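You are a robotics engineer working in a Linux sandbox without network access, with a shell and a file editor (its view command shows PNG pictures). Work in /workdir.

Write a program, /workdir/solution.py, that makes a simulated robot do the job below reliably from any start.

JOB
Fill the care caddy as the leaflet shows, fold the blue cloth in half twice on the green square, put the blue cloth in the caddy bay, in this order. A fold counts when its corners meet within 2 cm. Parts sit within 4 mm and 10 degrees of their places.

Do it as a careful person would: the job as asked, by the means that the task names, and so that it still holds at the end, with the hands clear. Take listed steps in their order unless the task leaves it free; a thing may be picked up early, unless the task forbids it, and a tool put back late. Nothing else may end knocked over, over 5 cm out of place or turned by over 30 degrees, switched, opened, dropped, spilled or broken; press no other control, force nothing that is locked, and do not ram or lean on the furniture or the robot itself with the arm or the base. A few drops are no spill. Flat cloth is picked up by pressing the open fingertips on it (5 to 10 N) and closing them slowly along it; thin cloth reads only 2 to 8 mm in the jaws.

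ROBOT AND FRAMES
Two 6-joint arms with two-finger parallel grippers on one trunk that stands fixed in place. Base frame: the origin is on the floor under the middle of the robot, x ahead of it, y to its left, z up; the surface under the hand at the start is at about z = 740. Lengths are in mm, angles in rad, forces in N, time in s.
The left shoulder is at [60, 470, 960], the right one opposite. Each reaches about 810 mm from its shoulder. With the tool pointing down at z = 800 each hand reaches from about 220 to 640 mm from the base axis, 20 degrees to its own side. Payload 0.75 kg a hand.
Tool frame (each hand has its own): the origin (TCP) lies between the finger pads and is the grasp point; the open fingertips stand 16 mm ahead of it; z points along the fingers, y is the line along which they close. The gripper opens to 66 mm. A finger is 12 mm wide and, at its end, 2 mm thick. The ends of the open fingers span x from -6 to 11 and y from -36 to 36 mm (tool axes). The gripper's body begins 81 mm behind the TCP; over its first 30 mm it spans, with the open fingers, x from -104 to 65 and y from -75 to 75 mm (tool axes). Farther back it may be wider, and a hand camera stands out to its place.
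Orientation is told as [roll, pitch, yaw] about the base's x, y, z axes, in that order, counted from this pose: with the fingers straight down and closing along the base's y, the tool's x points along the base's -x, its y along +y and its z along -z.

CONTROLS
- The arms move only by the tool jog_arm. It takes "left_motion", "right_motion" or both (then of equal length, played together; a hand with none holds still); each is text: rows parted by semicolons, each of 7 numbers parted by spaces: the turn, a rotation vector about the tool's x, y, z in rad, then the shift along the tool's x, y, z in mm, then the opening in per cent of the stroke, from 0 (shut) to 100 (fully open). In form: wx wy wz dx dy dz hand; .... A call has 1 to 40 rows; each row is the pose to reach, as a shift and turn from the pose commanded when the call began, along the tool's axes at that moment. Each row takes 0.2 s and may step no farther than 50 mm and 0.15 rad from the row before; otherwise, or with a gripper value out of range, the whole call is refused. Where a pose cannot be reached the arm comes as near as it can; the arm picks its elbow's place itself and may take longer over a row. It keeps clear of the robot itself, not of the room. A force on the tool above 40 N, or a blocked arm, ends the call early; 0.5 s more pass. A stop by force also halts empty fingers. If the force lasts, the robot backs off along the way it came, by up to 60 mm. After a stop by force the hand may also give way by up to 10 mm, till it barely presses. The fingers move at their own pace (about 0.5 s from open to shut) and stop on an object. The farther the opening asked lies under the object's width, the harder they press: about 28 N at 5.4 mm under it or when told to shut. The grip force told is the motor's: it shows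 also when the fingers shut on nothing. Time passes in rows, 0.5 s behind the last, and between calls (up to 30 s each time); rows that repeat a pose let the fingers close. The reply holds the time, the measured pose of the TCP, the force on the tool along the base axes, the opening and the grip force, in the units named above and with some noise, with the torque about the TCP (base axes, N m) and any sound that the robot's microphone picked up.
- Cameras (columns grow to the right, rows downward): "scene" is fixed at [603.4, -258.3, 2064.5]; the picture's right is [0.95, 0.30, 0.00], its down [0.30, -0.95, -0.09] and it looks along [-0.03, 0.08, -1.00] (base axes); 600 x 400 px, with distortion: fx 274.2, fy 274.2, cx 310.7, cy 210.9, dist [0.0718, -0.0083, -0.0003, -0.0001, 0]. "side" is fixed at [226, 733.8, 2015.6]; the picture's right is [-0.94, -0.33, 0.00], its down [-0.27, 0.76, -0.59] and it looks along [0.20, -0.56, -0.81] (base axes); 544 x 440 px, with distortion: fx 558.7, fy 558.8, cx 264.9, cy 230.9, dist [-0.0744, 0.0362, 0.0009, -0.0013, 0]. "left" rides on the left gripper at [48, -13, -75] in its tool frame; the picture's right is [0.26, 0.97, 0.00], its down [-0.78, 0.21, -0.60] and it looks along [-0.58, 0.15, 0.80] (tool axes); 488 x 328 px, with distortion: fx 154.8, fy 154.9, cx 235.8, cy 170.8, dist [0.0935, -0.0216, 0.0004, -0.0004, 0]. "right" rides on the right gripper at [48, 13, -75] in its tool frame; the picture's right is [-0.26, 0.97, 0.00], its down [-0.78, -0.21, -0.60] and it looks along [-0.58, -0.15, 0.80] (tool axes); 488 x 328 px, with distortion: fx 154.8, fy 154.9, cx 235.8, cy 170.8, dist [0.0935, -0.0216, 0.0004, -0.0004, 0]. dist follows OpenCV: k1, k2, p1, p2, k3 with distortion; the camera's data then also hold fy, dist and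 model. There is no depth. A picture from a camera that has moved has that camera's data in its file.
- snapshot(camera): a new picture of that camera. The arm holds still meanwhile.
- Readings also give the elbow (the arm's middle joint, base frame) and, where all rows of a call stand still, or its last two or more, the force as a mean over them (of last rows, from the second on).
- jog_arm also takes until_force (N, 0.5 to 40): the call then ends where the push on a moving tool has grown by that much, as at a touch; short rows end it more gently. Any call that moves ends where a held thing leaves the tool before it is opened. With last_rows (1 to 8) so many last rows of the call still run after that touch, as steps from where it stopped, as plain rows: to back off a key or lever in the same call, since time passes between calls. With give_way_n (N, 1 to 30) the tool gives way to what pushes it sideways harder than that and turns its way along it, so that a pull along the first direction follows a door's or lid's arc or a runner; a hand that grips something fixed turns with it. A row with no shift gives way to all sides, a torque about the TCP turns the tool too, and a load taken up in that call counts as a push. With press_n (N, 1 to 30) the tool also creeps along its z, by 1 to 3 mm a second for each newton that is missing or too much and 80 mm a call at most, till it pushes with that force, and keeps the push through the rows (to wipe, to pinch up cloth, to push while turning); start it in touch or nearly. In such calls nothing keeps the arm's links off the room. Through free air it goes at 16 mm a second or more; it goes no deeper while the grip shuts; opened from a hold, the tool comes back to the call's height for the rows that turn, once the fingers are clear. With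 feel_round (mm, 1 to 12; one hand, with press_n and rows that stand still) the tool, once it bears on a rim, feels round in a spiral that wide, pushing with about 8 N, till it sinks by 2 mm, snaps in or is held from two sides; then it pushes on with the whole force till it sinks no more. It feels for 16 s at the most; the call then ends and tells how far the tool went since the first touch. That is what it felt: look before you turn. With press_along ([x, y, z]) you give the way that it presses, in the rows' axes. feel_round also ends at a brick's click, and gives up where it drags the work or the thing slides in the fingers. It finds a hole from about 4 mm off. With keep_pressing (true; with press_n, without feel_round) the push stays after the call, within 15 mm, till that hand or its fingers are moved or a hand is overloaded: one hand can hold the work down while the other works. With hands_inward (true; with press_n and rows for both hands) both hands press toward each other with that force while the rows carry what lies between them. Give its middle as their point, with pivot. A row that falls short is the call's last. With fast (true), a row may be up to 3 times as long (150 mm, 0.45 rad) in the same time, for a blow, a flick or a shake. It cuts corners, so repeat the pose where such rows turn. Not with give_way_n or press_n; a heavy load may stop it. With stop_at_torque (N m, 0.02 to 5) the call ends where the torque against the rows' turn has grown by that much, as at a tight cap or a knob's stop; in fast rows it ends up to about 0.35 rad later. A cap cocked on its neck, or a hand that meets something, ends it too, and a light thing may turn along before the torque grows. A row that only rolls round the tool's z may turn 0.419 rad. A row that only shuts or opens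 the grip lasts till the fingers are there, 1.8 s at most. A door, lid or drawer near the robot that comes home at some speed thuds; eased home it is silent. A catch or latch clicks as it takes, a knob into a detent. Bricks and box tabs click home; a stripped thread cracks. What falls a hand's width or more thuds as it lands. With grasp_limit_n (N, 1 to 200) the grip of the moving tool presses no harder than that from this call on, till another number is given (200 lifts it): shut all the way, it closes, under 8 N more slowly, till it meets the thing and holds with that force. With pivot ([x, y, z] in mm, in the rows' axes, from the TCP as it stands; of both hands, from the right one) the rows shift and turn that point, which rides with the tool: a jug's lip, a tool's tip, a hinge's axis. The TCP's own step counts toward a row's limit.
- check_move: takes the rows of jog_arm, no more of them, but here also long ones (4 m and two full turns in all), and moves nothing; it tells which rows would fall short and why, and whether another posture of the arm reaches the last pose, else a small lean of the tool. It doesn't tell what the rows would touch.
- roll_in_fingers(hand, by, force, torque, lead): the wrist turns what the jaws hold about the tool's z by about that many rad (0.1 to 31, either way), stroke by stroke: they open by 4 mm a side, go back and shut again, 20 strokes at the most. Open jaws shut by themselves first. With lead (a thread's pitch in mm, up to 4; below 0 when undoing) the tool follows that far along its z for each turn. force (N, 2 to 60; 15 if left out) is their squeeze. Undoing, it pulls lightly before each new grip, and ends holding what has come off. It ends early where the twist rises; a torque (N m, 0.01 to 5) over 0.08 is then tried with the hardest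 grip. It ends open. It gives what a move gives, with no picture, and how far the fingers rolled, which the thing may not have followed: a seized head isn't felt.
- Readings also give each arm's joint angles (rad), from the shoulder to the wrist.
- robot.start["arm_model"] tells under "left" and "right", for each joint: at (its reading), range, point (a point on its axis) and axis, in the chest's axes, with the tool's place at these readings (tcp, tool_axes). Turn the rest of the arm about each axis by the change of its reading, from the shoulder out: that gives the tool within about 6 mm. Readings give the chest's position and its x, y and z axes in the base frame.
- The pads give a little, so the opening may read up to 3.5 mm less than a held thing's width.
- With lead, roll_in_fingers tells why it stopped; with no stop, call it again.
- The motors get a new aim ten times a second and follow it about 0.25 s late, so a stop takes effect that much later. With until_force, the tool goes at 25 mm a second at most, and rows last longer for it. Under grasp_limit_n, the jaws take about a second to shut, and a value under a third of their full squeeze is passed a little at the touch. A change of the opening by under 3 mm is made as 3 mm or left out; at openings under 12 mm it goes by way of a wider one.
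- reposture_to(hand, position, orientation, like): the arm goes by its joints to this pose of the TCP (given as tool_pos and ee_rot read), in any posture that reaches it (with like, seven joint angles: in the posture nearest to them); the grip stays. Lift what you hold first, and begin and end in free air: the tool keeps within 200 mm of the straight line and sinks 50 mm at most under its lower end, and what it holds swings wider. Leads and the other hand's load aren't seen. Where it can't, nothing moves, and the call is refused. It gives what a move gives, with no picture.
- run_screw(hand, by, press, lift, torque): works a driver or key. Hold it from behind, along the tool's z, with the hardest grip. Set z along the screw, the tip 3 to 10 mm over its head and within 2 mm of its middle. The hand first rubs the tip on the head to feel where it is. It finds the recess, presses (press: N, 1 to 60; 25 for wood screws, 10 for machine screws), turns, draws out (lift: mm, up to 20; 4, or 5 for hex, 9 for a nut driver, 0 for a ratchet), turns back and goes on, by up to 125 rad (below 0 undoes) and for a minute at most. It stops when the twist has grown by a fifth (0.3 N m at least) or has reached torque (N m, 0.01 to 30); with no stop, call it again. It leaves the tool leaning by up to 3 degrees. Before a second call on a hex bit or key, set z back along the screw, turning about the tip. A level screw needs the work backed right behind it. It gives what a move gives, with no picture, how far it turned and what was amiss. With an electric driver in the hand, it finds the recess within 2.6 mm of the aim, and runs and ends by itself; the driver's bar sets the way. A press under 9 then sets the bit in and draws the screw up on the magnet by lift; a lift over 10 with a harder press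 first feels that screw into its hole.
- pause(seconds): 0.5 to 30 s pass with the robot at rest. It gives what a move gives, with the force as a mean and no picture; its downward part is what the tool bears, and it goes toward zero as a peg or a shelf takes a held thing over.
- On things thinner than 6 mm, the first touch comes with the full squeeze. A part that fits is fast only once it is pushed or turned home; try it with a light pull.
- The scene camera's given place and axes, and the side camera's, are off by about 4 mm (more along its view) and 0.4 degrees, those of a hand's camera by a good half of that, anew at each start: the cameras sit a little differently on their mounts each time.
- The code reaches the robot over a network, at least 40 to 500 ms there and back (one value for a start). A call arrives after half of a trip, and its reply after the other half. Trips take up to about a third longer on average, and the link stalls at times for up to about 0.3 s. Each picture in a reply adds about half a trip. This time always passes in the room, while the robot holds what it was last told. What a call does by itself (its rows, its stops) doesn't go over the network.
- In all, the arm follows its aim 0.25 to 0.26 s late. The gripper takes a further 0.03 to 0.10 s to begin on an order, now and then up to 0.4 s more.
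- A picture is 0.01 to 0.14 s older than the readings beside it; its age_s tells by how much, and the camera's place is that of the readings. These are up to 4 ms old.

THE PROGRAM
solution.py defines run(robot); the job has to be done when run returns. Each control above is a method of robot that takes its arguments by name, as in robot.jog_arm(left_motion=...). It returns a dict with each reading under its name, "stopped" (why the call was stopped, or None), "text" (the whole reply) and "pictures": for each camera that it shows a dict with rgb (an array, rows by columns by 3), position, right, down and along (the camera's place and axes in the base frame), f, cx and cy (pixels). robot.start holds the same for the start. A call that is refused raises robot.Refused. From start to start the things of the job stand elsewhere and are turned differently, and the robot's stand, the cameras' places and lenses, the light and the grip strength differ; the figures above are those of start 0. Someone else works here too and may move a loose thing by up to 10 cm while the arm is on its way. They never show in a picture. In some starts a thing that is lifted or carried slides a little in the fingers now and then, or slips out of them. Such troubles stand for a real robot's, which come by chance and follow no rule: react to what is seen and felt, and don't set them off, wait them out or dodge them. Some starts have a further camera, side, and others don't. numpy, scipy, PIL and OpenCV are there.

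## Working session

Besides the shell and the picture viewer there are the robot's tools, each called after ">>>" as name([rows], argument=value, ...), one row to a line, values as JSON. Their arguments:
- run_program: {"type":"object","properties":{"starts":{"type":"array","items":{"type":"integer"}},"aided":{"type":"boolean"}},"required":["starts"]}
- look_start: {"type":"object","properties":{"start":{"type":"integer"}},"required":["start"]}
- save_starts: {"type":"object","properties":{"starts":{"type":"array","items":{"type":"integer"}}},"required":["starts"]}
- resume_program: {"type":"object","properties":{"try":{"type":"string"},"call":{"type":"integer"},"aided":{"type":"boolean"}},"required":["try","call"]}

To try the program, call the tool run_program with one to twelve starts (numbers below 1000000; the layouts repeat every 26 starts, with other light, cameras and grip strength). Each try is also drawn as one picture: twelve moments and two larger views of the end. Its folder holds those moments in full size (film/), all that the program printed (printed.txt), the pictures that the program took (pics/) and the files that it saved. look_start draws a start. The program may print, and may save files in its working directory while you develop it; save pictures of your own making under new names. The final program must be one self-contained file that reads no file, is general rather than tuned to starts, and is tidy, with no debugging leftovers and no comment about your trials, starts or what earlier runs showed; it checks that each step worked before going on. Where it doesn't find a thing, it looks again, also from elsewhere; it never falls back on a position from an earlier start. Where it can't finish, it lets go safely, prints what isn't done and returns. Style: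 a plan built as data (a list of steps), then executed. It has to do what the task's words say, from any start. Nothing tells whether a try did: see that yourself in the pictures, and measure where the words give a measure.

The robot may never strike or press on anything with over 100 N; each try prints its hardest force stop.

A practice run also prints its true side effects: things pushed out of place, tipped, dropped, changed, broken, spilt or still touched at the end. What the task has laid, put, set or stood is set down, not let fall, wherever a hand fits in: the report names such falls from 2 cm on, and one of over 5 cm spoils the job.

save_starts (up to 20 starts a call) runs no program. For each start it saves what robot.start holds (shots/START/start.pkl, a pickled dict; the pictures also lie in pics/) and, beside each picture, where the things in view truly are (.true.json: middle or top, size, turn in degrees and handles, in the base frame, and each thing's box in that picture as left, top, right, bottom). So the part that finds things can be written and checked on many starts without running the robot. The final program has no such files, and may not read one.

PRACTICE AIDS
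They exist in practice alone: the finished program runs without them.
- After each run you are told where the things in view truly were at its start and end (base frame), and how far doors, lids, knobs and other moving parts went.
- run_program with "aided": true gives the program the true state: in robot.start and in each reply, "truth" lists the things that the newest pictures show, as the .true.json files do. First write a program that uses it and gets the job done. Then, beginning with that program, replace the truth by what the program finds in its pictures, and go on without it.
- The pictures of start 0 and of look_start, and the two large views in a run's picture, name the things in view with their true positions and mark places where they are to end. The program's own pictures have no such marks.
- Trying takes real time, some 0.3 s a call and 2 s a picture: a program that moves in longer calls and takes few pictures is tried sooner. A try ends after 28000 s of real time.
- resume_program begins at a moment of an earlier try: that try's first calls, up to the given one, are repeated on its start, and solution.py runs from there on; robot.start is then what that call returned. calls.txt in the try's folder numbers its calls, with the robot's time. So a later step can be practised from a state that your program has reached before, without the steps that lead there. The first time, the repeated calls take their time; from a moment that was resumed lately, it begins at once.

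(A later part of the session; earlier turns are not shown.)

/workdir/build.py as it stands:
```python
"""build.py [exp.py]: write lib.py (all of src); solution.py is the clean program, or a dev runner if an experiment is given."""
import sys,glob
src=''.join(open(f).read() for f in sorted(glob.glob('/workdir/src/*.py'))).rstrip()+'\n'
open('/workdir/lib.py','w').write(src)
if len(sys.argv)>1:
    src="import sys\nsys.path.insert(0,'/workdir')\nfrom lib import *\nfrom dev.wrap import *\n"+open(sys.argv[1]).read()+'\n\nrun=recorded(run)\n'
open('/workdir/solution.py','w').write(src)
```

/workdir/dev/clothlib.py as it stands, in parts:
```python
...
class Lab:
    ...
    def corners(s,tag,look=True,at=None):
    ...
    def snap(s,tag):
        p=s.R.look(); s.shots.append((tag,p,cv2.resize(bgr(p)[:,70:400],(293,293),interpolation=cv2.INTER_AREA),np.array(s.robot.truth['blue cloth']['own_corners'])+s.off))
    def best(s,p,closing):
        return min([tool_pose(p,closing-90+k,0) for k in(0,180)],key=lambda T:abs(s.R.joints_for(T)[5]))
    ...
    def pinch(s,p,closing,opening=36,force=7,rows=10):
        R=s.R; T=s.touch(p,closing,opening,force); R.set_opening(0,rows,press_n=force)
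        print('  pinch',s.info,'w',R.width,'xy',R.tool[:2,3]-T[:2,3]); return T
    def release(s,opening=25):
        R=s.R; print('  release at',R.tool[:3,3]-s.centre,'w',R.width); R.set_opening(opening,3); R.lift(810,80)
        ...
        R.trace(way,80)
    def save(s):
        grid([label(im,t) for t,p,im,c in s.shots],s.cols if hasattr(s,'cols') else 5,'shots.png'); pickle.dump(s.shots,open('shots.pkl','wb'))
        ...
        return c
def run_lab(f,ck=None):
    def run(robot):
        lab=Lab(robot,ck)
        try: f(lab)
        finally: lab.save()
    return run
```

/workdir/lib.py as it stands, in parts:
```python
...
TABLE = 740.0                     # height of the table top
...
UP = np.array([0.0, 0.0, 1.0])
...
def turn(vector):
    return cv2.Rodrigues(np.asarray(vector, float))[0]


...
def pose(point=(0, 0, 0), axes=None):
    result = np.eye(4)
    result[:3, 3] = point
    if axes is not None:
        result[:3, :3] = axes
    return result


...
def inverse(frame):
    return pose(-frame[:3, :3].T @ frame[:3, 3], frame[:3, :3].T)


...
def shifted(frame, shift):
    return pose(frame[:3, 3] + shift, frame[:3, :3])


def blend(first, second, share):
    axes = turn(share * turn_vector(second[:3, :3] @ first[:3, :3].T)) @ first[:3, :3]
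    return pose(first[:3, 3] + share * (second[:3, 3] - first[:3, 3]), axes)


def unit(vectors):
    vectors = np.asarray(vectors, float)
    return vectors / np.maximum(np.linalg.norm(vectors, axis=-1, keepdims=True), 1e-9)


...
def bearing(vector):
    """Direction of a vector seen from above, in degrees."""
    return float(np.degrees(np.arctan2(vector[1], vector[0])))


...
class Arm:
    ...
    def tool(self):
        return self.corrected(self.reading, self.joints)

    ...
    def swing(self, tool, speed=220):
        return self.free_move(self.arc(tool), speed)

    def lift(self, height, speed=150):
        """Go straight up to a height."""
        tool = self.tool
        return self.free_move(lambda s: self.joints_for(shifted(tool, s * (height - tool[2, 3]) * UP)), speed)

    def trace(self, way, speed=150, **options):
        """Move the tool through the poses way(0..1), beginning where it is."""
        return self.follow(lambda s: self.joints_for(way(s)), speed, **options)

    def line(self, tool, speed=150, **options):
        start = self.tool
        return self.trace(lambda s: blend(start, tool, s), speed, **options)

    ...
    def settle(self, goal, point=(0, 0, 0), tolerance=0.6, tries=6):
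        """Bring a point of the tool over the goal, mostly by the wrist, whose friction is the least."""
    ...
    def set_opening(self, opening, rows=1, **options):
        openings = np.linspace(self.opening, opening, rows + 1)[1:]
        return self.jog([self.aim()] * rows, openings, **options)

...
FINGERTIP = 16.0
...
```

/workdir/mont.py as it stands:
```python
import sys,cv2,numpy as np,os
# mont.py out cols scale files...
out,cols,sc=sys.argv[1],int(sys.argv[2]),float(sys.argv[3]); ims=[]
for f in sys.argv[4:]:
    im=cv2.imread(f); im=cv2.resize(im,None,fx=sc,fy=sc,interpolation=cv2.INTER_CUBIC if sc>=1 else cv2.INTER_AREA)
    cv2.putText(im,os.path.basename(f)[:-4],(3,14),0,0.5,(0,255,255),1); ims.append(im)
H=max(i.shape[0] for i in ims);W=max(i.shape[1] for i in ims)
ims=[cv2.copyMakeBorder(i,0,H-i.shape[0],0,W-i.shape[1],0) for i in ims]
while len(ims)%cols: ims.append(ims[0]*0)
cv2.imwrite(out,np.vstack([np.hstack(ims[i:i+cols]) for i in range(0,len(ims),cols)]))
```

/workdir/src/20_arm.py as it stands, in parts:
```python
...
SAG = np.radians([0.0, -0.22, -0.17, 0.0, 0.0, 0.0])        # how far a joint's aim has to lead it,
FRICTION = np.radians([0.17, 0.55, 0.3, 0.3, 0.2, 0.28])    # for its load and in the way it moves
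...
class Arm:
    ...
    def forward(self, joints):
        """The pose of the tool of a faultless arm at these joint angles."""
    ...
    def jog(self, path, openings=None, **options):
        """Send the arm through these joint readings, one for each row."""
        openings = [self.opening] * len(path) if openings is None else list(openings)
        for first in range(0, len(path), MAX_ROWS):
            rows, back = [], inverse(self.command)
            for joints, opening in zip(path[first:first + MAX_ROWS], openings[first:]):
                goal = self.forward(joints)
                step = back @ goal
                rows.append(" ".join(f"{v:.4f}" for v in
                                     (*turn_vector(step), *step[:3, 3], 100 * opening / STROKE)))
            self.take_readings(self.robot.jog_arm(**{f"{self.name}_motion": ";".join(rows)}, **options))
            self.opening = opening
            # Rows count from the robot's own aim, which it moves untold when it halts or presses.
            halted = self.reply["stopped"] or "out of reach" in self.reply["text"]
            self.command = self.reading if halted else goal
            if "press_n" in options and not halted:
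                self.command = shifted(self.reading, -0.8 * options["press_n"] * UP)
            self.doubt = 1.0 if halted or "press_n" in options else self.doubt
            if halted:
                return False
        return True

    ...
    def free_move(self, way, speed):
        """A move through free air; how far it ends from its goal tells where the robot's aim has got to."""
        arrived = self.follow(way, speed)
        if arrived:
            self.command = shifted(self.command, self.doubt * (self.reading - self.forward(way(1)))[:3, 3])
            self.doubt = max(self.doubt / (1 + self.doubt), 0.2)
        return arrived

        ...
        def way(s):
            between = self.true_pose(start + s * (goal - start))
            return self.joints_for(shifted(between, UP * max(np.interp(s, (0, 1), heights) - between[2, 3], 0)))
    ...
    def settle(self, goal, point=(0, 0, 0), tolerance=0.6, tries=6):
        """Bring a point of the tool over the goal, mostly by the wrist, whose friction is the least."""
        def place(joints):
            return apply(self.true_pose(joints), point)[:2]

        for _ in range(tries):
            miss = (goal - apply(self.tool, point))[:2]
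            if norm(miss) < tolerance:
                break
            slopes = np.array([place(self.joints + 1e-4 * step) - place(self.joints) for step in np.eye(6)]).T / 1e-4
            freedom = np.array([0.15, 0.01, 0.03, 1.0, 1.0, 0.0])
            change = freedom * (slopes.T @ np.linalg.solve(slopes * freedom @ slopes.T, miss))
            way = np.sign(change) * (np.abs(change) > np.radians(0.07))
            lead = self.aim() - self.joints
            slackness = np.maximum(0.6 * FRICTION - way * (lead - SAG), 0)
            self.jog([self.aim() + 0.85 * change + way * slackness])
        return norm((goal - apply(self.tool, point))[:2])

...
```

>>> run_program(starts=[17,24,18], aided=true)

```text
start 17: the program ran to its end; ended at 273 s after 97 calls; force stops 0; side effects: wiper on the floor; picture: runs/008_start17/film.png
truly, at the start (base frame, mm): grease tub middle [304.0, 247.0, 764.0], turned -153.0 degrees; oil bottle middle [340.0, 52.0, 785.0], turned 85.0 degrees; red nozzle brush middle [304.0, -119.0, 793.0], turned -68.0 degrees; yellow nozzle brush middle [351.0, -175.0, 793.0], turned -68.0 degrees; purple nozzle brush middle [365.0, -14.0, 793.0], turned -91.0 degrees; grease tub lid middle [341.0, 133.0, 746.0], turned -138.0 degrees; oil bottle cap middle [418.0, -79.0, 749.0], turned 69.0 degrees; blue cloth middle [518.0, -222.0, 741.0], its own corners [[336.0, -131.0, 741.0], [422.0, -394.0, 741.0], [692.0, -310.0, 741.0], [601.0, -47.0, 743.0]], 100% lying open; green square top [577.0, -565.0, 740.0], turned 90.0 degrees; caddy bay top [512.0, 50.0, 744.0], turned 90.0 degrees; care caddy middle [512.0, 105.0, 750.0], turned -90.0 degrees
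truly, at the end (base frame, mm): grease tub middle [304.0, 247.0, 764.0], turned -153.0 degrees; oil bottle middle [340.0, 52.0, 785.0], turned 85.0 degrees; red nozzle brush middle [304.0, -119.0, 793.0], turned -68.0 degrees; yellow nozzle brush middle [351.0, -175.0, 793.0], turned -68.0 degrees; purple nozzle brush middle [365.0, -14.0, 793.0], turned -91.0 degrees; grease tub lid middle [341.0, 133.0, 746.0], turned -138.0 degrees; oil bottle cap middle [418.0, -79.0, 749.0], turned 69.0 degrees; blue cloth middle [228.0, -361.0, 13.0], its own corners [[254.0, -345.0, 5.0], [295.0, -258.0, 1.0], [186.0, -331.0, 1.0], [223.0, -394.0, 26.0]], 30% lying open; green square top [577.0, -565.0, 740.0], turned 90.0 degrees; caddy bay top [512.0, 50.0, 744.0], turned 90.0 degrees; seal tin middle [472.0, 668.0, 750.0], turned -78.0 degrees; fuse carton middle [562.0, 663.0, 750.0], turned -96.0 degrees; caddy leaflet middle [673.0, -270.0, 873.0], turned -98.0 degrees; white spares box right front ear middle [479.0, 771.0, 741.0], turned to -0.0 degrees (shut 90.0, open 0.0); filter cartridge middle [652.0, 668.0, 750.0], turned -90.0 degrees; care caddy middle [512.0, 105.0, 750.0], turned -90.0 degrees
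truly, parts that move: white spares box right front ear turns from 90 (shut) to 0 (open) degrees: -0 at the start, -0 to -0 on the way, -0 at the end
calibrated on 17 pictures; 76% of the left camera's edges fit, 78% of the right camera's edges fit
== checkpoint 38 calibrated
start [[-104, 341, 1], [-18, 78, 1], [252, 162, 1], [161, 425, 3]] top 749.0 open 1.0
  slide slack 45 z 765.9 757.7 f [0.6 0.2 7.9] miss [7.8 7.3 0.1] [8.2 2.9 8.6]
slid [[-216, 91, -5], [-106, -169, 1], [136, -34, 2], [45, 189, 3]] top 759.0 open 0.97
  slide slack 66 z 766.3 757.8 f [-1.6  0.4  8.1] miss [ 1.   6.4 -0.4] [-8.1  5.6 10.7]
slid [[-214, 70, -3], [-105, -189, 1], [141, -57, 1], [52, 160, 3]] top 758.0 open 0.97
== checkpoint 55 on square
  pinch slack 52 z 766.7 757.9 f [-0.6 -0.6 10.8] w 2.1 xy [1.9 1.5]
  release at [-100.1 -178.7   28.2] w 2.1
corner0 [[-197, 66, 1], [-126, -207, 1], [-72, -203, 14], [30, -23, 3]] top 769.0 open 0.53
  pinch slack 65 z 767.9 757.6 f [-0.1  0.1 10.5] w 0.0 xy [ 2.1 -0.7]
  release at [-186.    57.1   31.9] w 0.0
corner1 [[-197, 66, 1], [-125, -206, 1], [-71, -208, 11], [33, -17, 5]] top 770.0 open 0.54
== checkpoint 79 folded
  slide slack 59 z 764.0 758.5 f [-0.1  0.3  6.2] miss [ 9.1 -4.3 -0.2] [ 9.5 -3.6  8.2]
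nudged [[-194, 80, 1], [-181, -198, 1], [-125, -211, 4], [17, -45, 6]] top 769.0 open 0.54
   [94] None ["right hand out of reach, approached as far as the arm can: row 1 (row 1: the arm would meet the robot's body; short by 5.0 mm and 0.0 rad)"]
  slide slack 63 z 764.9 757.8 f [ 2.  -0.2  8.3] miss [12.4 -7.5 -0.3] [ 5.8  1.8 -8.7]
nudged [[-186, 127, -735], [-145, 214, -739], [-254, 141, -739], [-217, 78, -714]] top 41.0 open 0.3
calls 97 wall 271 cpu 8

start 24: the program ran to its end; ended at 236 s after 86 calls; force stops 0; side effects: wiper on the floor; picture: runs/008_start24/film.png
truly, at the start (base frame, mm): grease tub middle [373.0, 199.0, 764.0], turned 75.0 degrees; oil bottle middle [365.0, 24.0, 785.0], turned -178.0 degrees; red nozzle brush middle [331.0, -69.0, 793.0], turned -57.0 degrees; yellow nozzle brush middle [345.0, -159.0, 793.0], turned -97.0 degrees; purple nozzle brush middle [284.0, -88.0, 793.0], turned -58.0 degrees; grease tub lid middle [318.0, 100.0, 746.0], turned 104.0 degrees; oil bottle cap middle [329.0, -208.0, 749.0], turned 140.0 degrees; blue cloth middle [506.0, -219.0, 741.0], its own corners [[357.0, -76.0, 741.0], [363.0, -357.0, 741.0], [646.0, -356.0, 741.0], [641.0, -76.0, 743.0]], 100% lying open; green square top [577.0, -565.0, 740.0], turned 90.0 degrees; caddy bay top [512.0, 50.0, 744.0], turned 90.0 degrees; care caddy middle [512.0, 105.0, 750.0], turned -90.0 degrees; caddy leaflet middle [747.0, 32.0, 873.0], turned -91.0 degrees
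truly, at the end (base frame, mm): grease tub middle [373.0, 199.0, 764.0], turned 75.0 degrees; oil bottle middle [365.0, 24.0, 785.0], turned -178.0 degrees; red nozzle brush middle [331.0, -69.0, 793.0], turned -57.0 degrees; yellow nozzle brush middle [345.0, -159.0, 793.0], turned -97.0 degrees; purple nozzle brush middle [284.0, -88.0, 793.0], turned -58.0 degrees; grease tub lid middle [318.0, 100.0, 746.0], turned 104.0 degrees; oil bottle cap middle [328.0, -212.0, 749.0], turned -88.0 degrees; blue cloth middle [228.0, -311.0, 13.0], its own corners [[230.0, -173.0, 1.0], [244.0, -292.0, 1.0], [227.0, -319.0, 1.0], [131.0, -286.0, 1.0]], 34% lying open; green square top [577.0, -565.0, 740.0], turned 90.0 degrees; caddy bay top [512.0, 50.0, 744.0], turned 90.0 degrees; seal tin middle [472.0, 667.0, 750.0], turned -78.0 degrees; fuse carton middle [562.0, 663.0, 750.0], turned -96.0 degrees; care caddy middle [512.0, 105.0, 750.0], turned -90.0 degrees
truly, parts that move: white spares box right front ear turns from 90 (shut) to 0 (open) degrees: -0 at the start, -0 to -0 on the way, -0 at the end
calibrated on 17 pictures; 90% of the left camera's edges fit, 73% of the right camera's edges fit
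== checkpoint 38 calibrated
start [[-79, 395, 1], [-73, 114, 1], [210, 115, 1], [205, 395, 3]] top 747.0 open 1.0
  slide slack 65 z 766.6 758.0 f [-4.2 -1.1  6.3] miss [ 6.5  7.3 -1.3] [ 8.1  0.9 11.2]
slid [[-133, 151, 1], [-137, -130, 1], [146, -138, 1], [148, 143, 3]] top 743.0 open 1.0
== checkpoint 47 on square
  pinch slack 45 z 765.5 756.1 f [-3.1 -0.2  9.4] w 0.0 xy [ 0.9 -0.9]
  release at [-127.6 -121.3   28.5] w 0.0
corner0 [[-120, 136, 1], [-120, -146, 1], [151, -143, 1], [164, 128, 3]] top 750.0 open 1.0
  pinch slack 38 z 766.1 757.7 f [-10.6  -1.2  10.8] w 2.3 xy [1.7 0.1]
  release at [-110.2  127.2   29.5] w 2.3
corner1 [[-216, 122, -2], [-71, -117, 1], [98, 34, 2], [-101, 145, 16]] top 780.0 open 0.68
== checkpoint 71 folded
  slide slack 73 z 767.2 757.4 f [ 0.4 -1.1  7. ] miss [-0.7 -1.3 -0.6] [ 8.5 -0.4  5.2]
nudged [[-200, 143, -4], [-199, -119, -104], [-77, -135, 7], [-108, 68, 11]] top 776.0 open 0.46
  slide slack 25 z 766.8 758.2 f [-2.1 -0.2 11.3] miss [5.8 2.1 0.3] [8.1 1.9 5.4]
nudged [[-206, 298, -739], [-192, 179, -739], [-209, 152, -739], [-305, 185, -739]] top 36.0 open 0.34
calls 86 wall 249 cpu 9

start 18: the program ran to its end; ended at 263 s after 92 calls; force stops 0; side effects: wiper on the floor; picture: runs/008_start18/film.png
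truly, at the start (base frame, mm): grease tub middle [316.0, 222.0, 764.0], turned -99.0 degrees; oil bottle middle [379.0, -41.0, 785.0], turned 152.0 degrees; red nozzle brush middle [286.0, -123.0, 793.0], turned -121.0 degrees; yellow nozzle brush middle [343.0, -230.0, 793.0], turned -63.0 degrees; purple nozzle brush middle [282.0, -62.0, 793.0], turned -103.0 degrees; grease tub lid middle [363.0, 36.0, 746.0], turned 99.0 degrees; oil bottle cap middle [374.0, 186.0, 749.0], turned 131.0 degrees; blue cloth middle [495.0, -223.0, 741.0], its own corners [[364.0, -64.0, 741.0], [336.0, -344.0, 741.0], [618.0, -376.0, 741.0], [645.0, -97.0, 743.0]], 100% lying open; green square top [577.0, -565.0, 740.0], turned 90.0 degrees; caddy bay top [512.0, 50.0, 744.0], turned 90.0 degrees; care caddy middle [512.0, 105.0, 750.0], turned -90.0 degrees
truly, at the end (base frame, mm): grease tub middle [316.0, 222.0, 764.0], turned -99.0 degrees; oil bottle middle [379.0, -41.0, 785.0], turned 152.0 degrees; red nozzle brush middle [286.0, -123.0, 793.0], turned -121.0 degrees; yellow nozzle brush middle [351.0, -144.0, 750.0], turned -14.0 degrees; purple nozzle brush middle [282.0, -62.0, 793.0], turned -103.0 degrees; grease tub lid middle [363.0, 36.0, 746.0], turned 99.0 degrees; oil bottle cap middle [374.0, 186.0, 749.0], turned 131.0 degrees; blue cloth middle [252.0, -227.0, 11.0], its own corners [[291.0, -61.0, 1.0], [280.0, -184.0, 1.0], [278.0, -397.0, 1.0], [346.0, -273.0, 2.0]], 37% lying open; green square top [577.0, -565.0, 740.0], turned 90.0 degrees; caddy bay top [512.0, 50.0, 744.0], turned 90.0 degrees; seal tin middle [472.0, 667.0, 750.0], turned -78.0 degrees; fuse carton middle [562.0, 663.0, 750.0], turned -96.0 degrees; white spares box right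 front ear middle [480.0, 770.0, 741.0], turned to -0.0 degrees (shut 90.0, open 0.0); filter cartridge middle [652.0, 668.0, 750.0], turned -90.0 degrees; care caddy middle [512.0, 105.0, 750.0], turned -90.0 degrees
truly, parts that move: white spares box right front ear turns from 90 (shut) to 0 (open) degrees: -0 at the start, -0 to -0 on the way, -0 at the end
calibrated on 17 pictures; 86% of the left camera's edges fit, 71% of the right camera's edges fit
== checkpoint 38 calibrated
start [[-78, 405, 1], [-106, 125, 1], [176, 93, 1], [203, 372, 3]] top 743.0 open 1.0
  slide slack 73 z 767.1 760.7 f [-4.  -2.3  8.8] miss [1.9 3.6 0.1] [-6.2  3.7  9.2]
slid [[-126, 154, 1], [-139, -127, 1], [140, -146, 1], [156, 135, 3]] top 743.0 open 1.0
== checkpoint 47 on square
  pinch slack 39 z 764.6 762.1 f [-5.4  0.8  9.9] w 0.0 xy [ 2.2 -1. ]
  release at [-127.9 -119.1   34.1] w 0.0
corner0 [[-120, 147, 1], [-132, -134, 1], [146, -148, 1], [163, 125, 3]] top 743.0 open 1.0
  pinch slack 31 z 766.2 761.5 f [-12.   -2.9  10.9] w 0.0 xy [ 1.6 -1. ]
   [65] stopped in row 6 (right hand): the held thing left the tool; the commanded pose is now the measured one ['stopped in row 6 (right hand): the held thing left the tool; the commanded pose is now the measured one']
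  release at [-112.6  135.9   21.5] w 0.0
corner1 [[-99, 159, 1], [-99, -123, 1], [183, -116, 1], [165, 152, 3]] top 755.0 open 1.0
== checkpoint 72 folded
  slide slack 21 z 762.8 762.5 f [-10.2   1.4   7.4] miss [ 0.9 -3.2 -2.8] [10.7 -2.2  7.3]
nudged [[-64, 231, 1], [-204, 71, -94], [-122, -150, 1], [85, -8, 4]] top 757.0 open 0.89
  slide slack 74 z 763.2 761.2 f [-2.1 -0.1  9.9] miss [-6.5  0.5 -1.7] [-6.1 -6.7  6.3]
nudged [[-151, 408, -739], [-162, 285, -739], [-164, 72, -739], [-96, 196, -738]] top 35.0 open 0.37
calls 92 wall 263 cpu 9
```

```bash
cd /workdir; python mont.py v/a.png 1 0.85 runs/008_start17/shots.png runs/008_start24/shots.png
```

```text
(no output)
```

View /workdir/v/a.png

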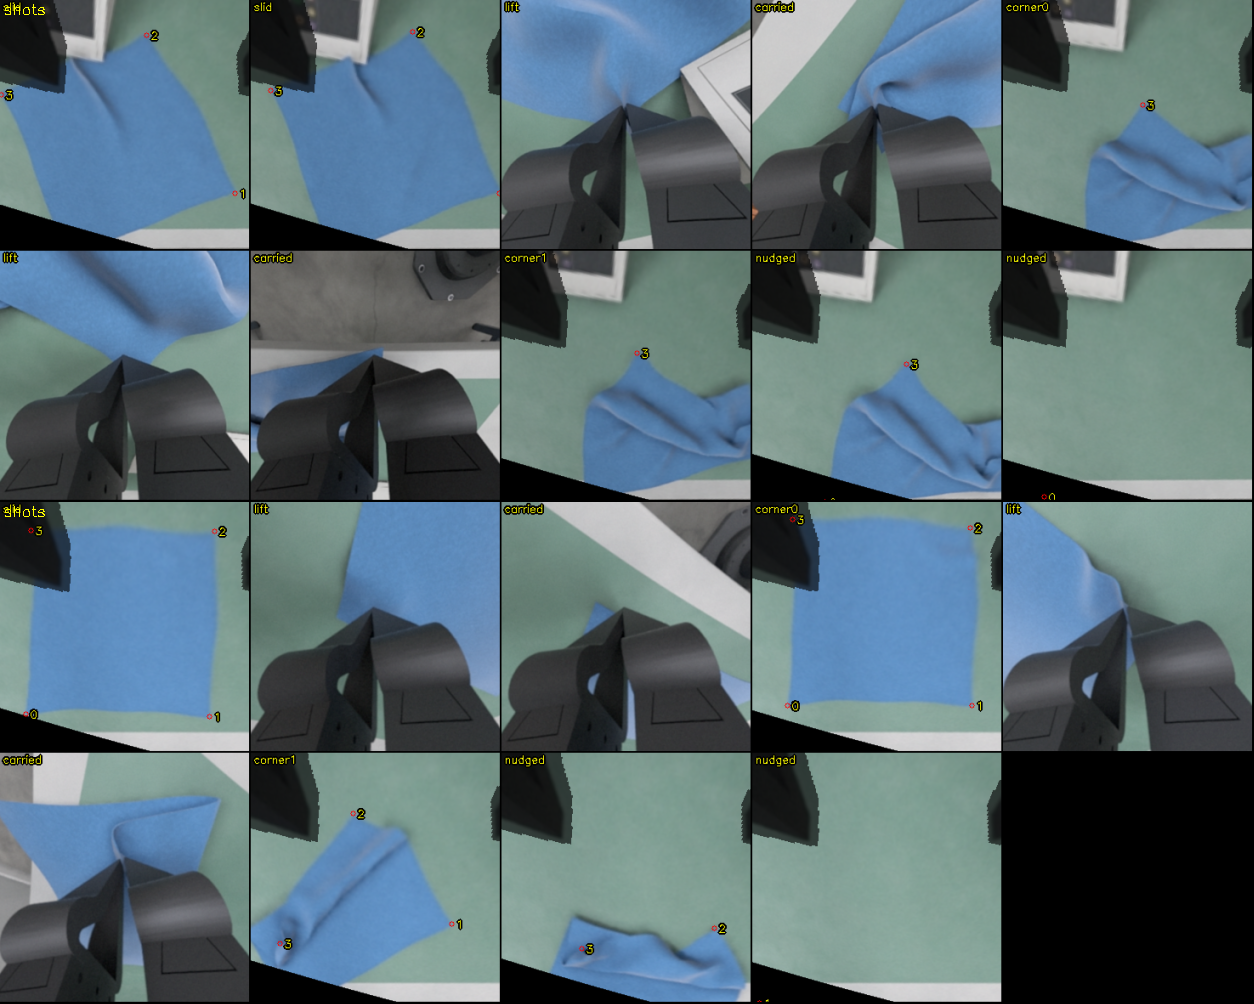

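```bash
cd /workdir; cat > exp/cloth3.py <<'E'
from dev.clothlib import *
import os
def main(s):
    R=s.R; s.cols=6
    c=s.corners('begin',False)
    for op,f,rows,roll,inset in[(66,7,10,0,45),(40,7,10,0,30),(40,10,10,0,30),(40,5,10,0,30),(26,7,10,0,25),(40,7,10,2,30),(40,7,10,-2,30),(40,7,3,0,30),(40,7,25,0,30),(40,14,10,0,30),(40,7,10,0,22),(40,7,10,0,16)]:
        order=np.argsort(c[:,0]); far=c[order[2:]].mean(0); d=unit((c[order[:2]].mean(0)-far)*[1,1,0]); p=far+inset*d
        T=s.best([p[0],p[1],TABLE+FINGERTIP+9],bearing(d)); T=T@pose((0,0,0),turn([np.radians(roll),0,0]))
        R.opening=op; R.swing(shifted(T,[0,0,30])); R.line(T,80); R.settle(T[:3,3],tolerance=1.5,tries=2)
        z0=R.tool[2,3]; R.set_opening(op,12,press_n=f); z1=R.tool[2,3]; F=R.force; tq=R.reply['right_torque']; tilt=np.degrees(R.tool[2,1])
        R.set_opening(0,rows,press_n=f); w=R.width; s.snap(f'{op} {f} {rows} {roll} {inset} w{w}')
        c2=s.shots[-1][3]
        print(f'op {op} f {f} rows {rows} roll {roll} inset {inset}: z {z0:.1f} {z1:.1f} {R.tool[2,3]:.1f} tilt {tilt:.1f} {np.degrees(R.tool[2,1]):.1f} F',F,tq,'w',w,'dx',(c2-c)[order,0])
        R.set_opening(op,8,press_n=f); R.lift(790,80); s.robot.snapshot(camera='right'); c2=np.array(s.robot.truth['blue cloth']['own_corners'])+s.off; print('     after',(c2-c)[order,0],s.robot.truth['blue cloth']['top_z']); c=c2
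run=run_lab(main,'/workdir/runs/008_start24/ck_0047.pkl')
E
python build.py exp/cloth3.py
```

```text
(no output)
```

>>> resume_program(try="008_start24", call=47, aided=true)

```text
start 24: the program ran to its end; ended at 359 s after 112 calls; force stops 0; side effects: none; picture: runs/009_start24/film.png
truly, at the start (base frame, mm): grease tub middle [373.0, 199.0, 764.0], turned 75.0 degrees; oil bottle middle [365.0, 24.0, 785.0], turned -178.0 degrees; red nozzle brush middle [331.0, -69.0, 793.0], turned -57.0 degrees; yellow nozzle brush middle [345.0, -159.0, 793.0], turned -97.0 degrees; purple nozzle brush middle [284.0, -88.0, 793.0], turned -58.0 degrees; grease tub lid middle [318.0, 100.0, 746.0], turned 104.0 degrees; oil bottle cap middle [329.0, -208.0, 749.0], turned 140.0 degrees; blue cloth middle [506.0, -219.0, 741.0], its own corners [[357.0, -76.0, 741.0], [363.0, -357.0, 741.0], [646.0, -356.0, 741.0], [641.0, -76.0, 743.0]], 100% lying open; green square top [577.0, -565.0, 740.0], turned 90.0 degrees; caddy bay top [512.0, 50.0, 744.0], turned 90.0 degrees; care caddy middle [512.0, 105.0, 750.0], turned -90.0 degrees; caddy leaflet middle [747.0, 32.0, 873.0], turned -91.0 degrees
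truly, at the end (base frame, mm): grease tub middle [373.0, 199.0, 764.0], turned 75.0 degrees; oil bottle middle [365.0, 24.0, 785.0], turned -178.0 degrees; red nozzle brush middle [331.0, -69.0, 793.0], turned -57.0 degrees; yellow nozzle brush middle [345.0, -159.0, 793.0], turned -97.0 degrees; purple nozzle brush middle [284.0, -88.0, 793.0], turned -58.0 degrees; grease tub lid middle [318.0, 100.0, 746.0], turned 104.0 degrees; oil bottle cap middle [328.0, -212.0, 749.0], turned -88.0 degrees; blue cloth middle [500.0, -457.0, 742.0], its own corners [[372.0, -300.0, 741.0], [352.0, -581.0, 741.0], [634.0, -588.0, 741.0], [642.0, -373.0, 743.0]], 93% lying open; green square top [577.0, -565.0, 740.0], turned 90.0 degrees; caddy bay top [512.0, 50.0, 744.0], turned 90.0 degrees; seal tin middle [472.0, 667.0, 750.0], turned -78.0 degrees; fuse carton middle [562.0, 663.0, 750.0], turned -96.0 degrees; white spares box right front ear middle [480.0, 770.0, 741.0], turned to -0.0 degrees (shut 90.0, open 0.0); care caddy middle [512.0, 105.0, 750.0], turned -90.0 degrees
truly, parts that move: white spares box right front ear turns from 90 (shut) to 0 (open) degrees: -0 at the start, -0 to -0 on the way, -0 at the end
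6.7 756.8 tilt -0.2 -0.6 F [-5.  0. 12.] [-0.15, 0.57, 0.09] w 5.5 dx [0. 0. 2. 0.]
     after [0. 0. 4. 0.] 759.0
op 26 f 7 rows 10 roll 0 inset 25: z 778.1 756.8 756.8 tilt -0.1 -0.6 F [-11.6  -0.2  11.4] [0.0, 0.42, 0.07] w 1.9 dx [0. 0. 3. 0.]
     after [0. 0. 4. 0.] 758.0
op 40 f 7 rows 10 roll 2 inset 30: z 780.3 757.3 757.0 tilt -1.8 -2.7 F [-9.4  0.3 11. ] [-0.05, 0.5, 0.07] w 1.9 dx [0. 4. 3. 0.]
     after [0. 2. 5. 0.] 761.0
op 40 f 7 rows 10 roll -2 inset 30: z 782.8 756.3 756.8 tilt 1.3 0.6 F [-1.5  0.3 12.2] [-0.17, 0.61, 0.11] w 3.1 dx [0. 0. 3. 0.]
     after [ 0. -1.  5.  0.] 758.0
op 40 f 7 rows 3 roll 0 inset 30: z 780.8 756.9 757.6 tilt -0.5 -1.1 F [-12.2  -0.4  12.2] [-0.11, 0.5, 0.08] w 2.1 dx [ 2. -2.  6.  3.]
     after [ 2. -4.  9.  3.] 759.0
op 40 f 7 rows 25 roll 0 inset 30: z 785.2 756.8 756.9 tilt -0.1 -0.7 F [-10.5  -0.8  11.6] [-0.15, 0.54, 0.12] w 1.9 dx [1. 0. 1. 4.]
     after [1. 0. 0. 2.] 757.0
op 40 f 14 rows 10 roll 0 inset 30: z 780.7 756.9 756.7 tilt -1.0 -2.0 F [-13.7   1.1  16.3] [-0.13, 0.31, 0.08] w 1.9 dx [20. 22. 21. 28.]
     after [20. 22. 20. 26.] 764.0
op 40 f 7 rows 10 roll 0 inset 22: z 767.5 756.4 756.9 tilt 1.9 1.7 F [-2.8  0.  11.6] [-0.18, 0.21, 0.03] w 0.0 dx [0. 1. 1. 6.]
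     after [-1.  2. -1. -3.] 764.0
Traceback (most recent call last):
  File "/workdir/dev/wrap.py", line 25, in g
    try: f(r)
         ~^^^
  File "/workdir/dev/clothlib.py", line 66, in run
    try: f(lab)
         ~^^^^^
  File "solution.py", line 13, in main
    R.opening=op; R.swing(shifted(T,[0,0,30])); R.line(T,80); R.settle(T[:3,3],tolerance=1.5,tries=2)
                                                              ~~~~~~~~^^^^^^^^^^^^^^^^^^^^^^^^^^^^^^^
  File "/workdir/lib.py", line 282, in settle
    self.jog([self.aim() + 0.85 * change + way * slackness])
    ~~~~~~~~^^^^^^^^^^^^^^^^^^^^^^^^^^^^^^^^^^^^^^^^^^^^^^^^
  File "/workdir/lib.py", line 199, in jog
    self.take_readings(self.robot.jog_arm(**{f"{self.name}_motion": ";".join(rows)}, **options))
                       ~~~~~~~~~~~~~~~~~~^^^^^^^^^^^^^^^^^^^^^^^^^^^^^^^^^^^^^^^^^^^^^^^^^^^^^^
  File "/workdir/dev/wrap.py", line 10, in call
    r=getattr(s._r,n)(**kw); s.log.append((n,kw,r))
Refused: row 1 steps farther than a row can; nothing moved
calls 111 wall 387 cpu 2
```

```bash
cd /workdir; head -12 runs/009_start24/printed.txt; cat > t.py <<'E'
import pickle,numpy as np
st,log=pickle.load(open('runs/009_start24/log.pkl','rb'))
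for i in list(range(0,22))+list(range(len(log)-16,len(log))):
    n,k,r=log[i]
    if n=='jog_arm': print(i+1,len(k['right_motion'].split(';')),k.get('press_n'),r['right_tool_pos'],r['right_contact_force'],r['right_gripper_width'],np.round([float(x) for x in k['right_motion'].split(';')[-1].split()[:6]],2).tolist(),np.round(r['right_joint angles'][6],2))
E
python t.py; python mont.py v/a.png 1 0.7 runs/009_start24/shots.png
```

```text
begin [[-133, 151, 1], [-137, -130, 1], [146, -138, 1], [148, 143, 3]] top 743.0 open 1.0
op 66 f 7 rows 10 roll 0 inset 45: z 764.5 757.0 756.7 tilt -0.3 -0.6 F [-2.7 -0.4 10.7] [-0.15, -0.12, 0.04] w 3.6 dx [ 42.  59.  38. -26.]
     after [ 32.  45.  29. -10.] 766.0
op 40 f 7 rows 10 roll 0 inset 30: z 775.6 756.5 756.8 tilt 0.0 -1.0 F [-7.9 -0.2 10.4] [-0.01, 0.22, 0.01] w 2.3 dx [-1.  4.  8.  2.]
     after [-1.  3. 12.  1.] 758.0
op 40 f 10 rows 10 roll 0 inset 30: z 783.0 756.6 756.8 tilt -0.3 -1.1 F [-13.8  -1.   13.7] [0.02, 0.3, 0.06] w 1.9 dx [0. 2. 5. 0.]
     after [0. 0. 4. 0.] 760.0
op 40 f 5 rows 10 roll 0 inset 30: z 783.4 756.7 756.8 tilt -0.2 -0.6 F [-5.  0. 12.] [-0.15, 0.57, 0.09] w 5.5 dx [0. 0. 2. 0.]
     after [0. 0. 4. 0.] 759.0
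op 26 f 7 rows 10 roll 0 inset 25: z 778.1 756.8 756.8 tilt -0.1 -0.6 F [-11.6  -0.2  11.4] [0.0, 0.42, 0.07] w 1.9 dx [0. 0. 3. 0.]
     after [0. 0. 4. 0.] 758.0
op 40 f 7 rows 10 roll 2 inset 30: z 780.3 757.3 757.0 tilt -1.8 -2.7 F [-9.4  0.3 11. ] [-0.05, 0.5, 0.07] w 1.9 dx [0. 4. 3. 0.]
2 16 None [540.2, -465.3, 796.5] [-5.9, 0.3, 3.3] 65.9 [0.07, -0.05, -1.5, -148.39, -19.04, 262.05] -1.52
3 5 None [538.4, -466.4, 765.8] [0.1, 0.3, 3.8] 65.9 [-0.01, 0.0, 0.01, 3.79, 3.82, 32.12] -1.52
4 1 None [539.2, -466.6, 765.5] [0.0, -0.1, 4.1] 65.9 [0.01, -0.0, 0.0, -0.8, -1.46, -0.1] -1.52
5 12 7 [542.8, -466.8, 758.1] [-2.7, -0.4, 10.7] 65.7 [0.0, -0.0, 0.0, -0.0, -0.0, 0.0] -1.52
6 10 7 [544.0, -467.1, 757.8] [-6.0, -0.9, 10.7] 3.6 [0.0, -0.0, -0.0, 0.0, -0.0, 0.0] -1.52
8 8 7 [544.8, -466.9, 758.2] [-1.7, -0.1, 9.6] 65.1 [0.0, 0.0, -0.0, -0.0, -0.0, 0.0] -1.52
9 6 None [537.6, -466.3, 782.7] [5.6, -0.4, -6.5] 65.7 [0.02, -0.01, -0.01, -3.88, -4.53, -46.23] -1.52
11 4 None [565.7, -451.3, 799.0] [-14.2, 0.5, 1.7] 39.9 [-0.03, -0.01, 0.01, -18.78, -23.01, -2.54] -1.48
12 6 None [566.3, -451.3, 769.9] [0.9, -0.4, 4.4] 39.9 [-0.0, 0.0, 0.0, 5.66, 2.45, 33.71] -1.48
13 1 None [554.3, -451.7, 768.8] [0.2, 0.1, 1.7] 39.9 [-0.06, 0.01, -0.0, 2.73, 12.88, -0.37] -1.48
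14 1 None [573.0, -452.0, 776.8] [-12.5, 0.0, 3.7] 39.9 [0.09, -0.01, -0.0, -3.31, -24.68, -13.48] -1.48
15 12 7 [578.4, -452.5, 757.7] [-7.9, -0.2, 10.4] 40.1 [0.0, 0.0, 0.0, 0.0, 0.0, 0.0] -1.48
16 10 7 [582.3, -452.4, 758.1] [-8.5, -0.9, 10.8] 2.3 [0.0, -0.0, -0.0, -0.0, -0.0, -0.0] -1.48
18 8 7 [583.8, -452.4, 758.6] [-1.3, 0.2, 10.7] 39.5 [0.0, -0.0, -0.0, 0.0, 0.0, 0.0] -1.48
19 6 None [575.8, -452.0, 781.0] [6.5, 0.1, -6.6] 39.9 [0.02, -0.01, -0.01, -4.19, -4.68, -46.67] -1.48
21 4 None [571.7, -461.5, 794.5] [9.6, 0.2, -6.3] 39.9 [-0.02, -0.0, 0.06, 11.31, 4.1, -13.7] -1.46
22 5 None [574.7, -462.3, 774.5] [2.3, -0.8, 3.8] 39.9 [-0.02, 0.01, -0.0, 3.18, 3.59, 38.68] -1.46
96 10 14 [609.8, -462.2, 758.1] [-7.5, 0.2, 15.2] 1.9 [-0.0, 0.0, 0.0, 0.0, 0.0, 0.0] -1.48
98 8 14 [612.6, -462.4, 758.9] [1.3, 0.3, 15.9] 39.5 [-0.0, 0.0, 0.0, 0.0, 0.0, 0.0] -1.48
99 6 None [600.1, -461.7, 775.5] [2.3, -0.3, -6.8] 39.9 [0.02, -0.0, -0.01, -4.56, -5.89, -52.52] -1.47
101 4 None [624.1, -461.9, 802.3] [-20.3, 0.8, 1.0] 39.9 [-0.06, -0.01, 0.04, -0.5, -19.34, -9.5] -1.44
102 6 None [622.4, -463.6, 768.9] [6.6, -0.1, 1.9] 39.9 [-0.0, 0.0, -0.0, 4.75, 2.54, 34.55] -1.45
103 12 7 [624.2, -463.9, 757.9] [-2.8, 0.0, 11.6] 40.5 [0.0, -0.0, -0.0, 0.0, 0.0, -0.0] -1.45
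104 10 7 [625.5, -463.4, 758.4] [-3.3, 0.1, 10.0] 0.0 [0.0, -0.0, 0.0, 0.0, 0.0, 0.0] -1.45
106 8 7 [627.2, -463.8, 758.3] [-4.0, -0.6, 10.4] 39.3 [-0.0, 0.0, 0.0, 0.0, 0.0, 0.0] -1.45
107 6 None [618.5, -463.4, 775.9] [1.6, -0.3, -8.0] 39.7 [0.02, -0.0, -0.01, -4.36, -2.57, -48.45] -1.45
109 4 None [625.5, -476.3, 794.7] [0.5, 0.5, -6.7] 39.7 [0.02, -0.0, 0.06, 11.93, -7.69, -18.63] -1.42
110 5 None [630.0, -476.7, 779.1] [2.8, -0.1, 4.1] 39.7 [-0.01, 0.0, -0.01, 1.91, 3.12, 37.35] -1.42
111 1 None [606.8, -475.0, 777.4] [1.2, -0.3, 2.4] 39.7 [-0.11, 0.01, 0.0, 2.61, 22.86, -1.01] -1.42
```

View /workdir/v/a.png

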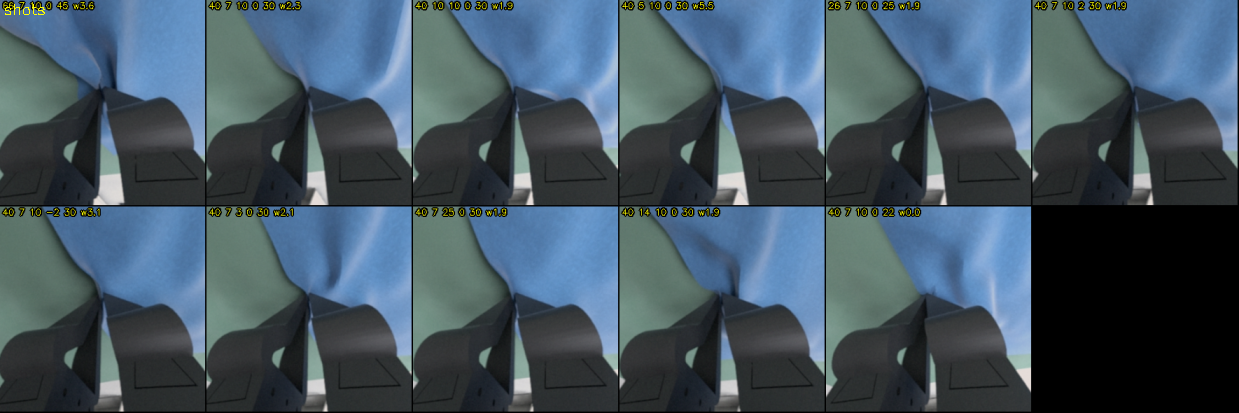

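```bash
cd /workdir; python - <<'E'
s=open('src/20_arm.py').read()
s=s.replace('''                self.command = shifted(self.reading, -0.8 * options["press_n"] * UP)
''','''                sunk = self.reading[2, 3] - 1.8 * options["press_n"] - goal[2, 3]
                along = goal[:3, :3] @ options.get("press_along", UP)
                self.command = shifted(goal, along * sunk / along[2])
''')
s=s.replace('''            self.command = shifted(self.command, self.doubt * (self.reading - self.forward(way(1)))[:3, 3])
''','''            miss = self.reading @ inverse(self.forward(way(1)))
            self.command = blend(self.command, miss @ self.command, self.doubt)
''')
s=s.replace("slackness = np.maximum(0.6 * FRICTION - way * (lead - SAG), 0)","slackness = np.clip(0.6 * FRICTION - way * (lead - SAG), 0, 1.5 * FRICTION)")
open('src/20_arm.py','w').write(s)
E
python -c "
import cv2
im=cv2.imread('/workdir/runs/008_start17/film.png'); print(im.shape)
import glob
fs=sorted(glob.glob('/workdir/runs/008_start17/pics/*right.png')); print(fs[-8:])
"; python mont.py v/a.png 2 1.3 runs/008_start17/pics/$(ls runs/008_start17/pics | grep 'right.png' | tail -8 | head -1) runs/008_start17/pics/$(ls runs/008_start17/pics | grep 'right.png' | tail -7 | head -1) runs/008_start24/pics/$(ls runs/008_start24/pics | grep 'right.png' | tail -5 | head -1) runs/008_start24/pics/$(ls runs/008_start24/pics | grep 'right.png' | tail -4 | head -1)
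```

```text
(1000, 1280, 3)
['/workdir/runs/008_start17/pics/081_right.png', '/workdir/runs/008_start17/pics/083_right.png', '/workdir/runs/008_start17/pics/088_right.png', '/workdir/runs/008_start17/pics/095_right.png', '/workdir/runs/008_start17/pics/098_right.png', '/workdir/runs/008_start17/pics/102_right.png', '/workdir/runs/008_start17/pics/113_right.png', '/workdir/runs/008_start17/pics/123_right.png']
```

View /workdir/v/a.png

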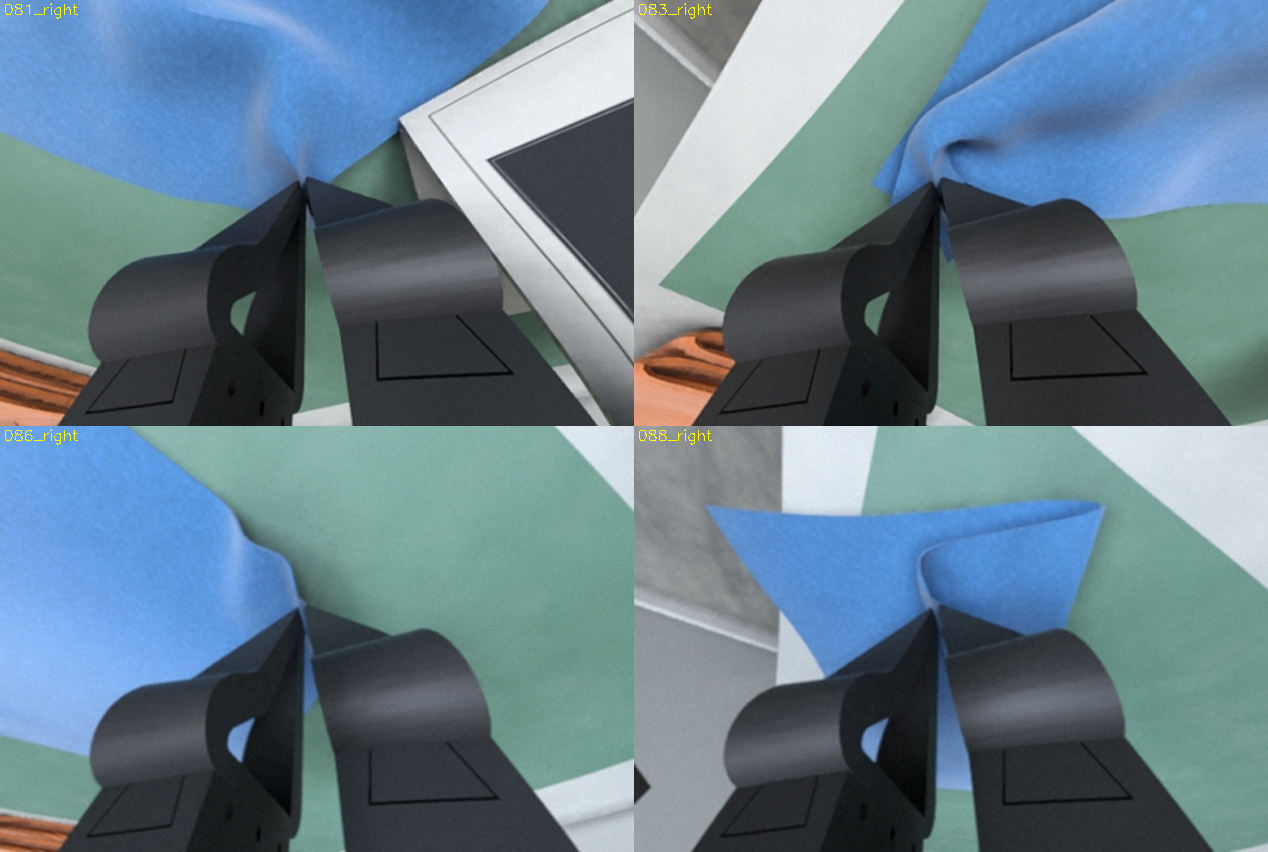

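```bash
cd /workdir; python - <<'E'
s=open('dev/clothlib.py').read()
s=s.replace('''    def save(s):''','''    def now(s):
        s.robot.snapshot(camera='right'); return np.array(s.robot.truth['blue cloth']['own_corners'])+s.off
    def show(s,c): return (c-s.centre).round().astype(int).tolist()
    def carry_steps(s,q,height,end=8,n=4,lean=0,power=1.4):
        R=s.R; S=R.tool; d=(q-S[:3,3])*[1,1,0]; ax=np.cross(unit(d),UP)
        def way(u): return pose(S[:3,3]+d*u+UP*(height*(1-abs(2*u-1)**power)+end*min(1,4*u)),turn(ax*np.radians(lean)*u)@S[:3,:3])
        for k in range(n):
            R.trace(lambda u:way((k+u)/n),70); s.snap(f'carry {k}'); print('   ',(R.tool[:3,3]-s.centre).round(),R.width,s.show(s.shots[-1][3]))
    def save(s):''')
s=s.replace("def run_lab(","def variant(first):\n    import os\n    return int(os.path.basename(os.getcwd())[:3])-first\ndef run_lab(")
open('dev/clothlib.py','w').write(s)
E
cat > exp/cloth4.py <<'E'
from dev.clothlib import *
def main(s):
    R=s.R; s.cols=6; V=variant(10)
    along,op,inset,h=[(0,40,28,110),(0,40,28,55),(90,40,12,120)][V]
    for t in range(4):
        c=s.now(); order=np.argsort(c[:,0]); far=c[order[2:]].mean(0); near=c[order[:2]].mean(0); d=unit((near-far)*[1,1,0])
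        s.pinch(far+inset*d,bearing(d)+along,op)
        if R.width>.8: break
        s.release(op)
    s.snap('pinched'); c=s.shots[-1][3]; print(s.show(c)); near=c[order[:2]].mean(0)
    s.carry_steps(near-(inset if along else 18)*d,h,end=14)
    s.release(); s.corners('end')
run=run_lab(main,'/workdir/runs/008_start24/ck_0047.pkl')
E
python build.py exp/cloth4.py
```

```text
(no output)
```

>>> resume_program(try="008_start24", call=47, aided=true)

```text
start 24: the program ran to its end; ended at 177 s after 18 calls; force stops 0; side effects: none; picture: runs/010_start24/film.png
truly, at the start (base frame, mm): grease tub middle [373.0, 199.0, 764.0], turned 75.0 degrees; oil bottle middle [365.0, 24.0, 785.0], turned -178.0 degrees; red nozzle brush middle [331.0, -69.0, 793.0], turned -57.0 degrees; yellow nozzle brush middle [345.0, -159.0, 793.0], turned -97.0 degrees; purple nozzle brush middle [284.0, -88.0, 793.0], turned -58.0 degrees; grease tub lid middle [318.0, 100.0, 746.0], turned 104.0 degrees; oil bottle cap middle [329.0, -208.0, 749.0], turned 140.0 degrees; blue cloth middle [506.0, -219.0, 741.0], its own corners [[357.0, -76.0, 741.0], [363.0, -357.0, 741.0], [646.0, -356.0, 741.0], [641.0, -76.0, 743.0]], 100% lying open; green square top [577.0, -565.0, 740.0], turned 90.0 degrees; caddy bay top [512.0, 50.0, 744.0], turned 90.0 degrees; care caddy middle [512.0, 105.0, 750.0], turned -90.0 degrees; caddy leaflet middle [747.0, 32.0, 873.0], turned -91.0 degrees
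truly, at the end (base frame, mm): grease tub middle [373.0, 199.0, 764.0], turned 75.0 degrees; oil bottle middle [365.0, 24.0, 785.0], turned -178.0 degrees; red nozzle brush middle [331.0, -69.0, 793.0], turned -57.0 degrees; yellow nozzle brush middle [345.0, -159.0, 793.0], turned -97.0 degrees; purple nozzle brush middle [284.0, -88.0, 793.0], turned -58.0 degrees; grease tub lid middle [318.0, 100.0, 746.0], turned 104.0 degrees; oil bottle cap middle [328.0, -212.0, 749.0], turned -88.0 degrees; blue cloth middle [387.0, -463.0, 745.0], its own corners [[315.0, -318.0, 741.0], [315.0, -600.0, 741.0], [449.0, -471.0, 741.0], [440.0, -451.0, 745.0]], 47% lying open; green square top [577.0, -565.0, 740.0], turned 90.0 degrees; caddy bay top [512.0, 50.0, 744.0], turned 90.0 degrees; fuse carton middle [562.0, 663.0, 750.0], turned -96.0 degrees; white spares box right front ear middle [480.0, 770.0, 741.0], turned to -0.0 degrees (shut 90.0, open 0.0); care caddy middle [512.0, 105.0, 750.0], turned -90.0 degrees; filter cartridge middle [652.0, 668.0, 750.0], turned -90.0 degrees
truly, parts that move: white spares box right front ear turns from 90 (shut) to 0 (open) degrees: -0 at the start, -0 to -0 on the way, -0 at the end
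  pinch slack 55 z 765.7 757.0 f [-2.9  0.1 11.1] w 2.3 xy [ 3.  -0.3]
[[-112, 151, 1], [-117, -127, 1], [166, -129, 1], [170, 131, 3]]
    [ 66.   2. 101.] 2.3 [[-113, 153, 1], [-119, -129, 1], [123, -53, 1], [119, 48, 1]]
    [ 12.   5. 144.] 2.3 [[-112, 153, 1], [-117, -129, 1], [42, -3, 30], [42, 11, 32]]
    [-43.   8. 104.] 2.3 [[-112, 153, 1], [-117, -129, 1], [19, 0, 1], [12, 15, 5]]
    [-96.  10.  38.] 2.3 [[-121, 153, 1], [-121, -129, 1], [12, 2, 2], [2, 19, 5]]
  release at [-96.1   9.9  37.7] w 2.3
end [[-121, 153, 1], [-121, -129, 1], [13, 0, 1], [4, 20, 5]] top 776.0 open 0.47
calls 18 wall 61 cpu 1
```

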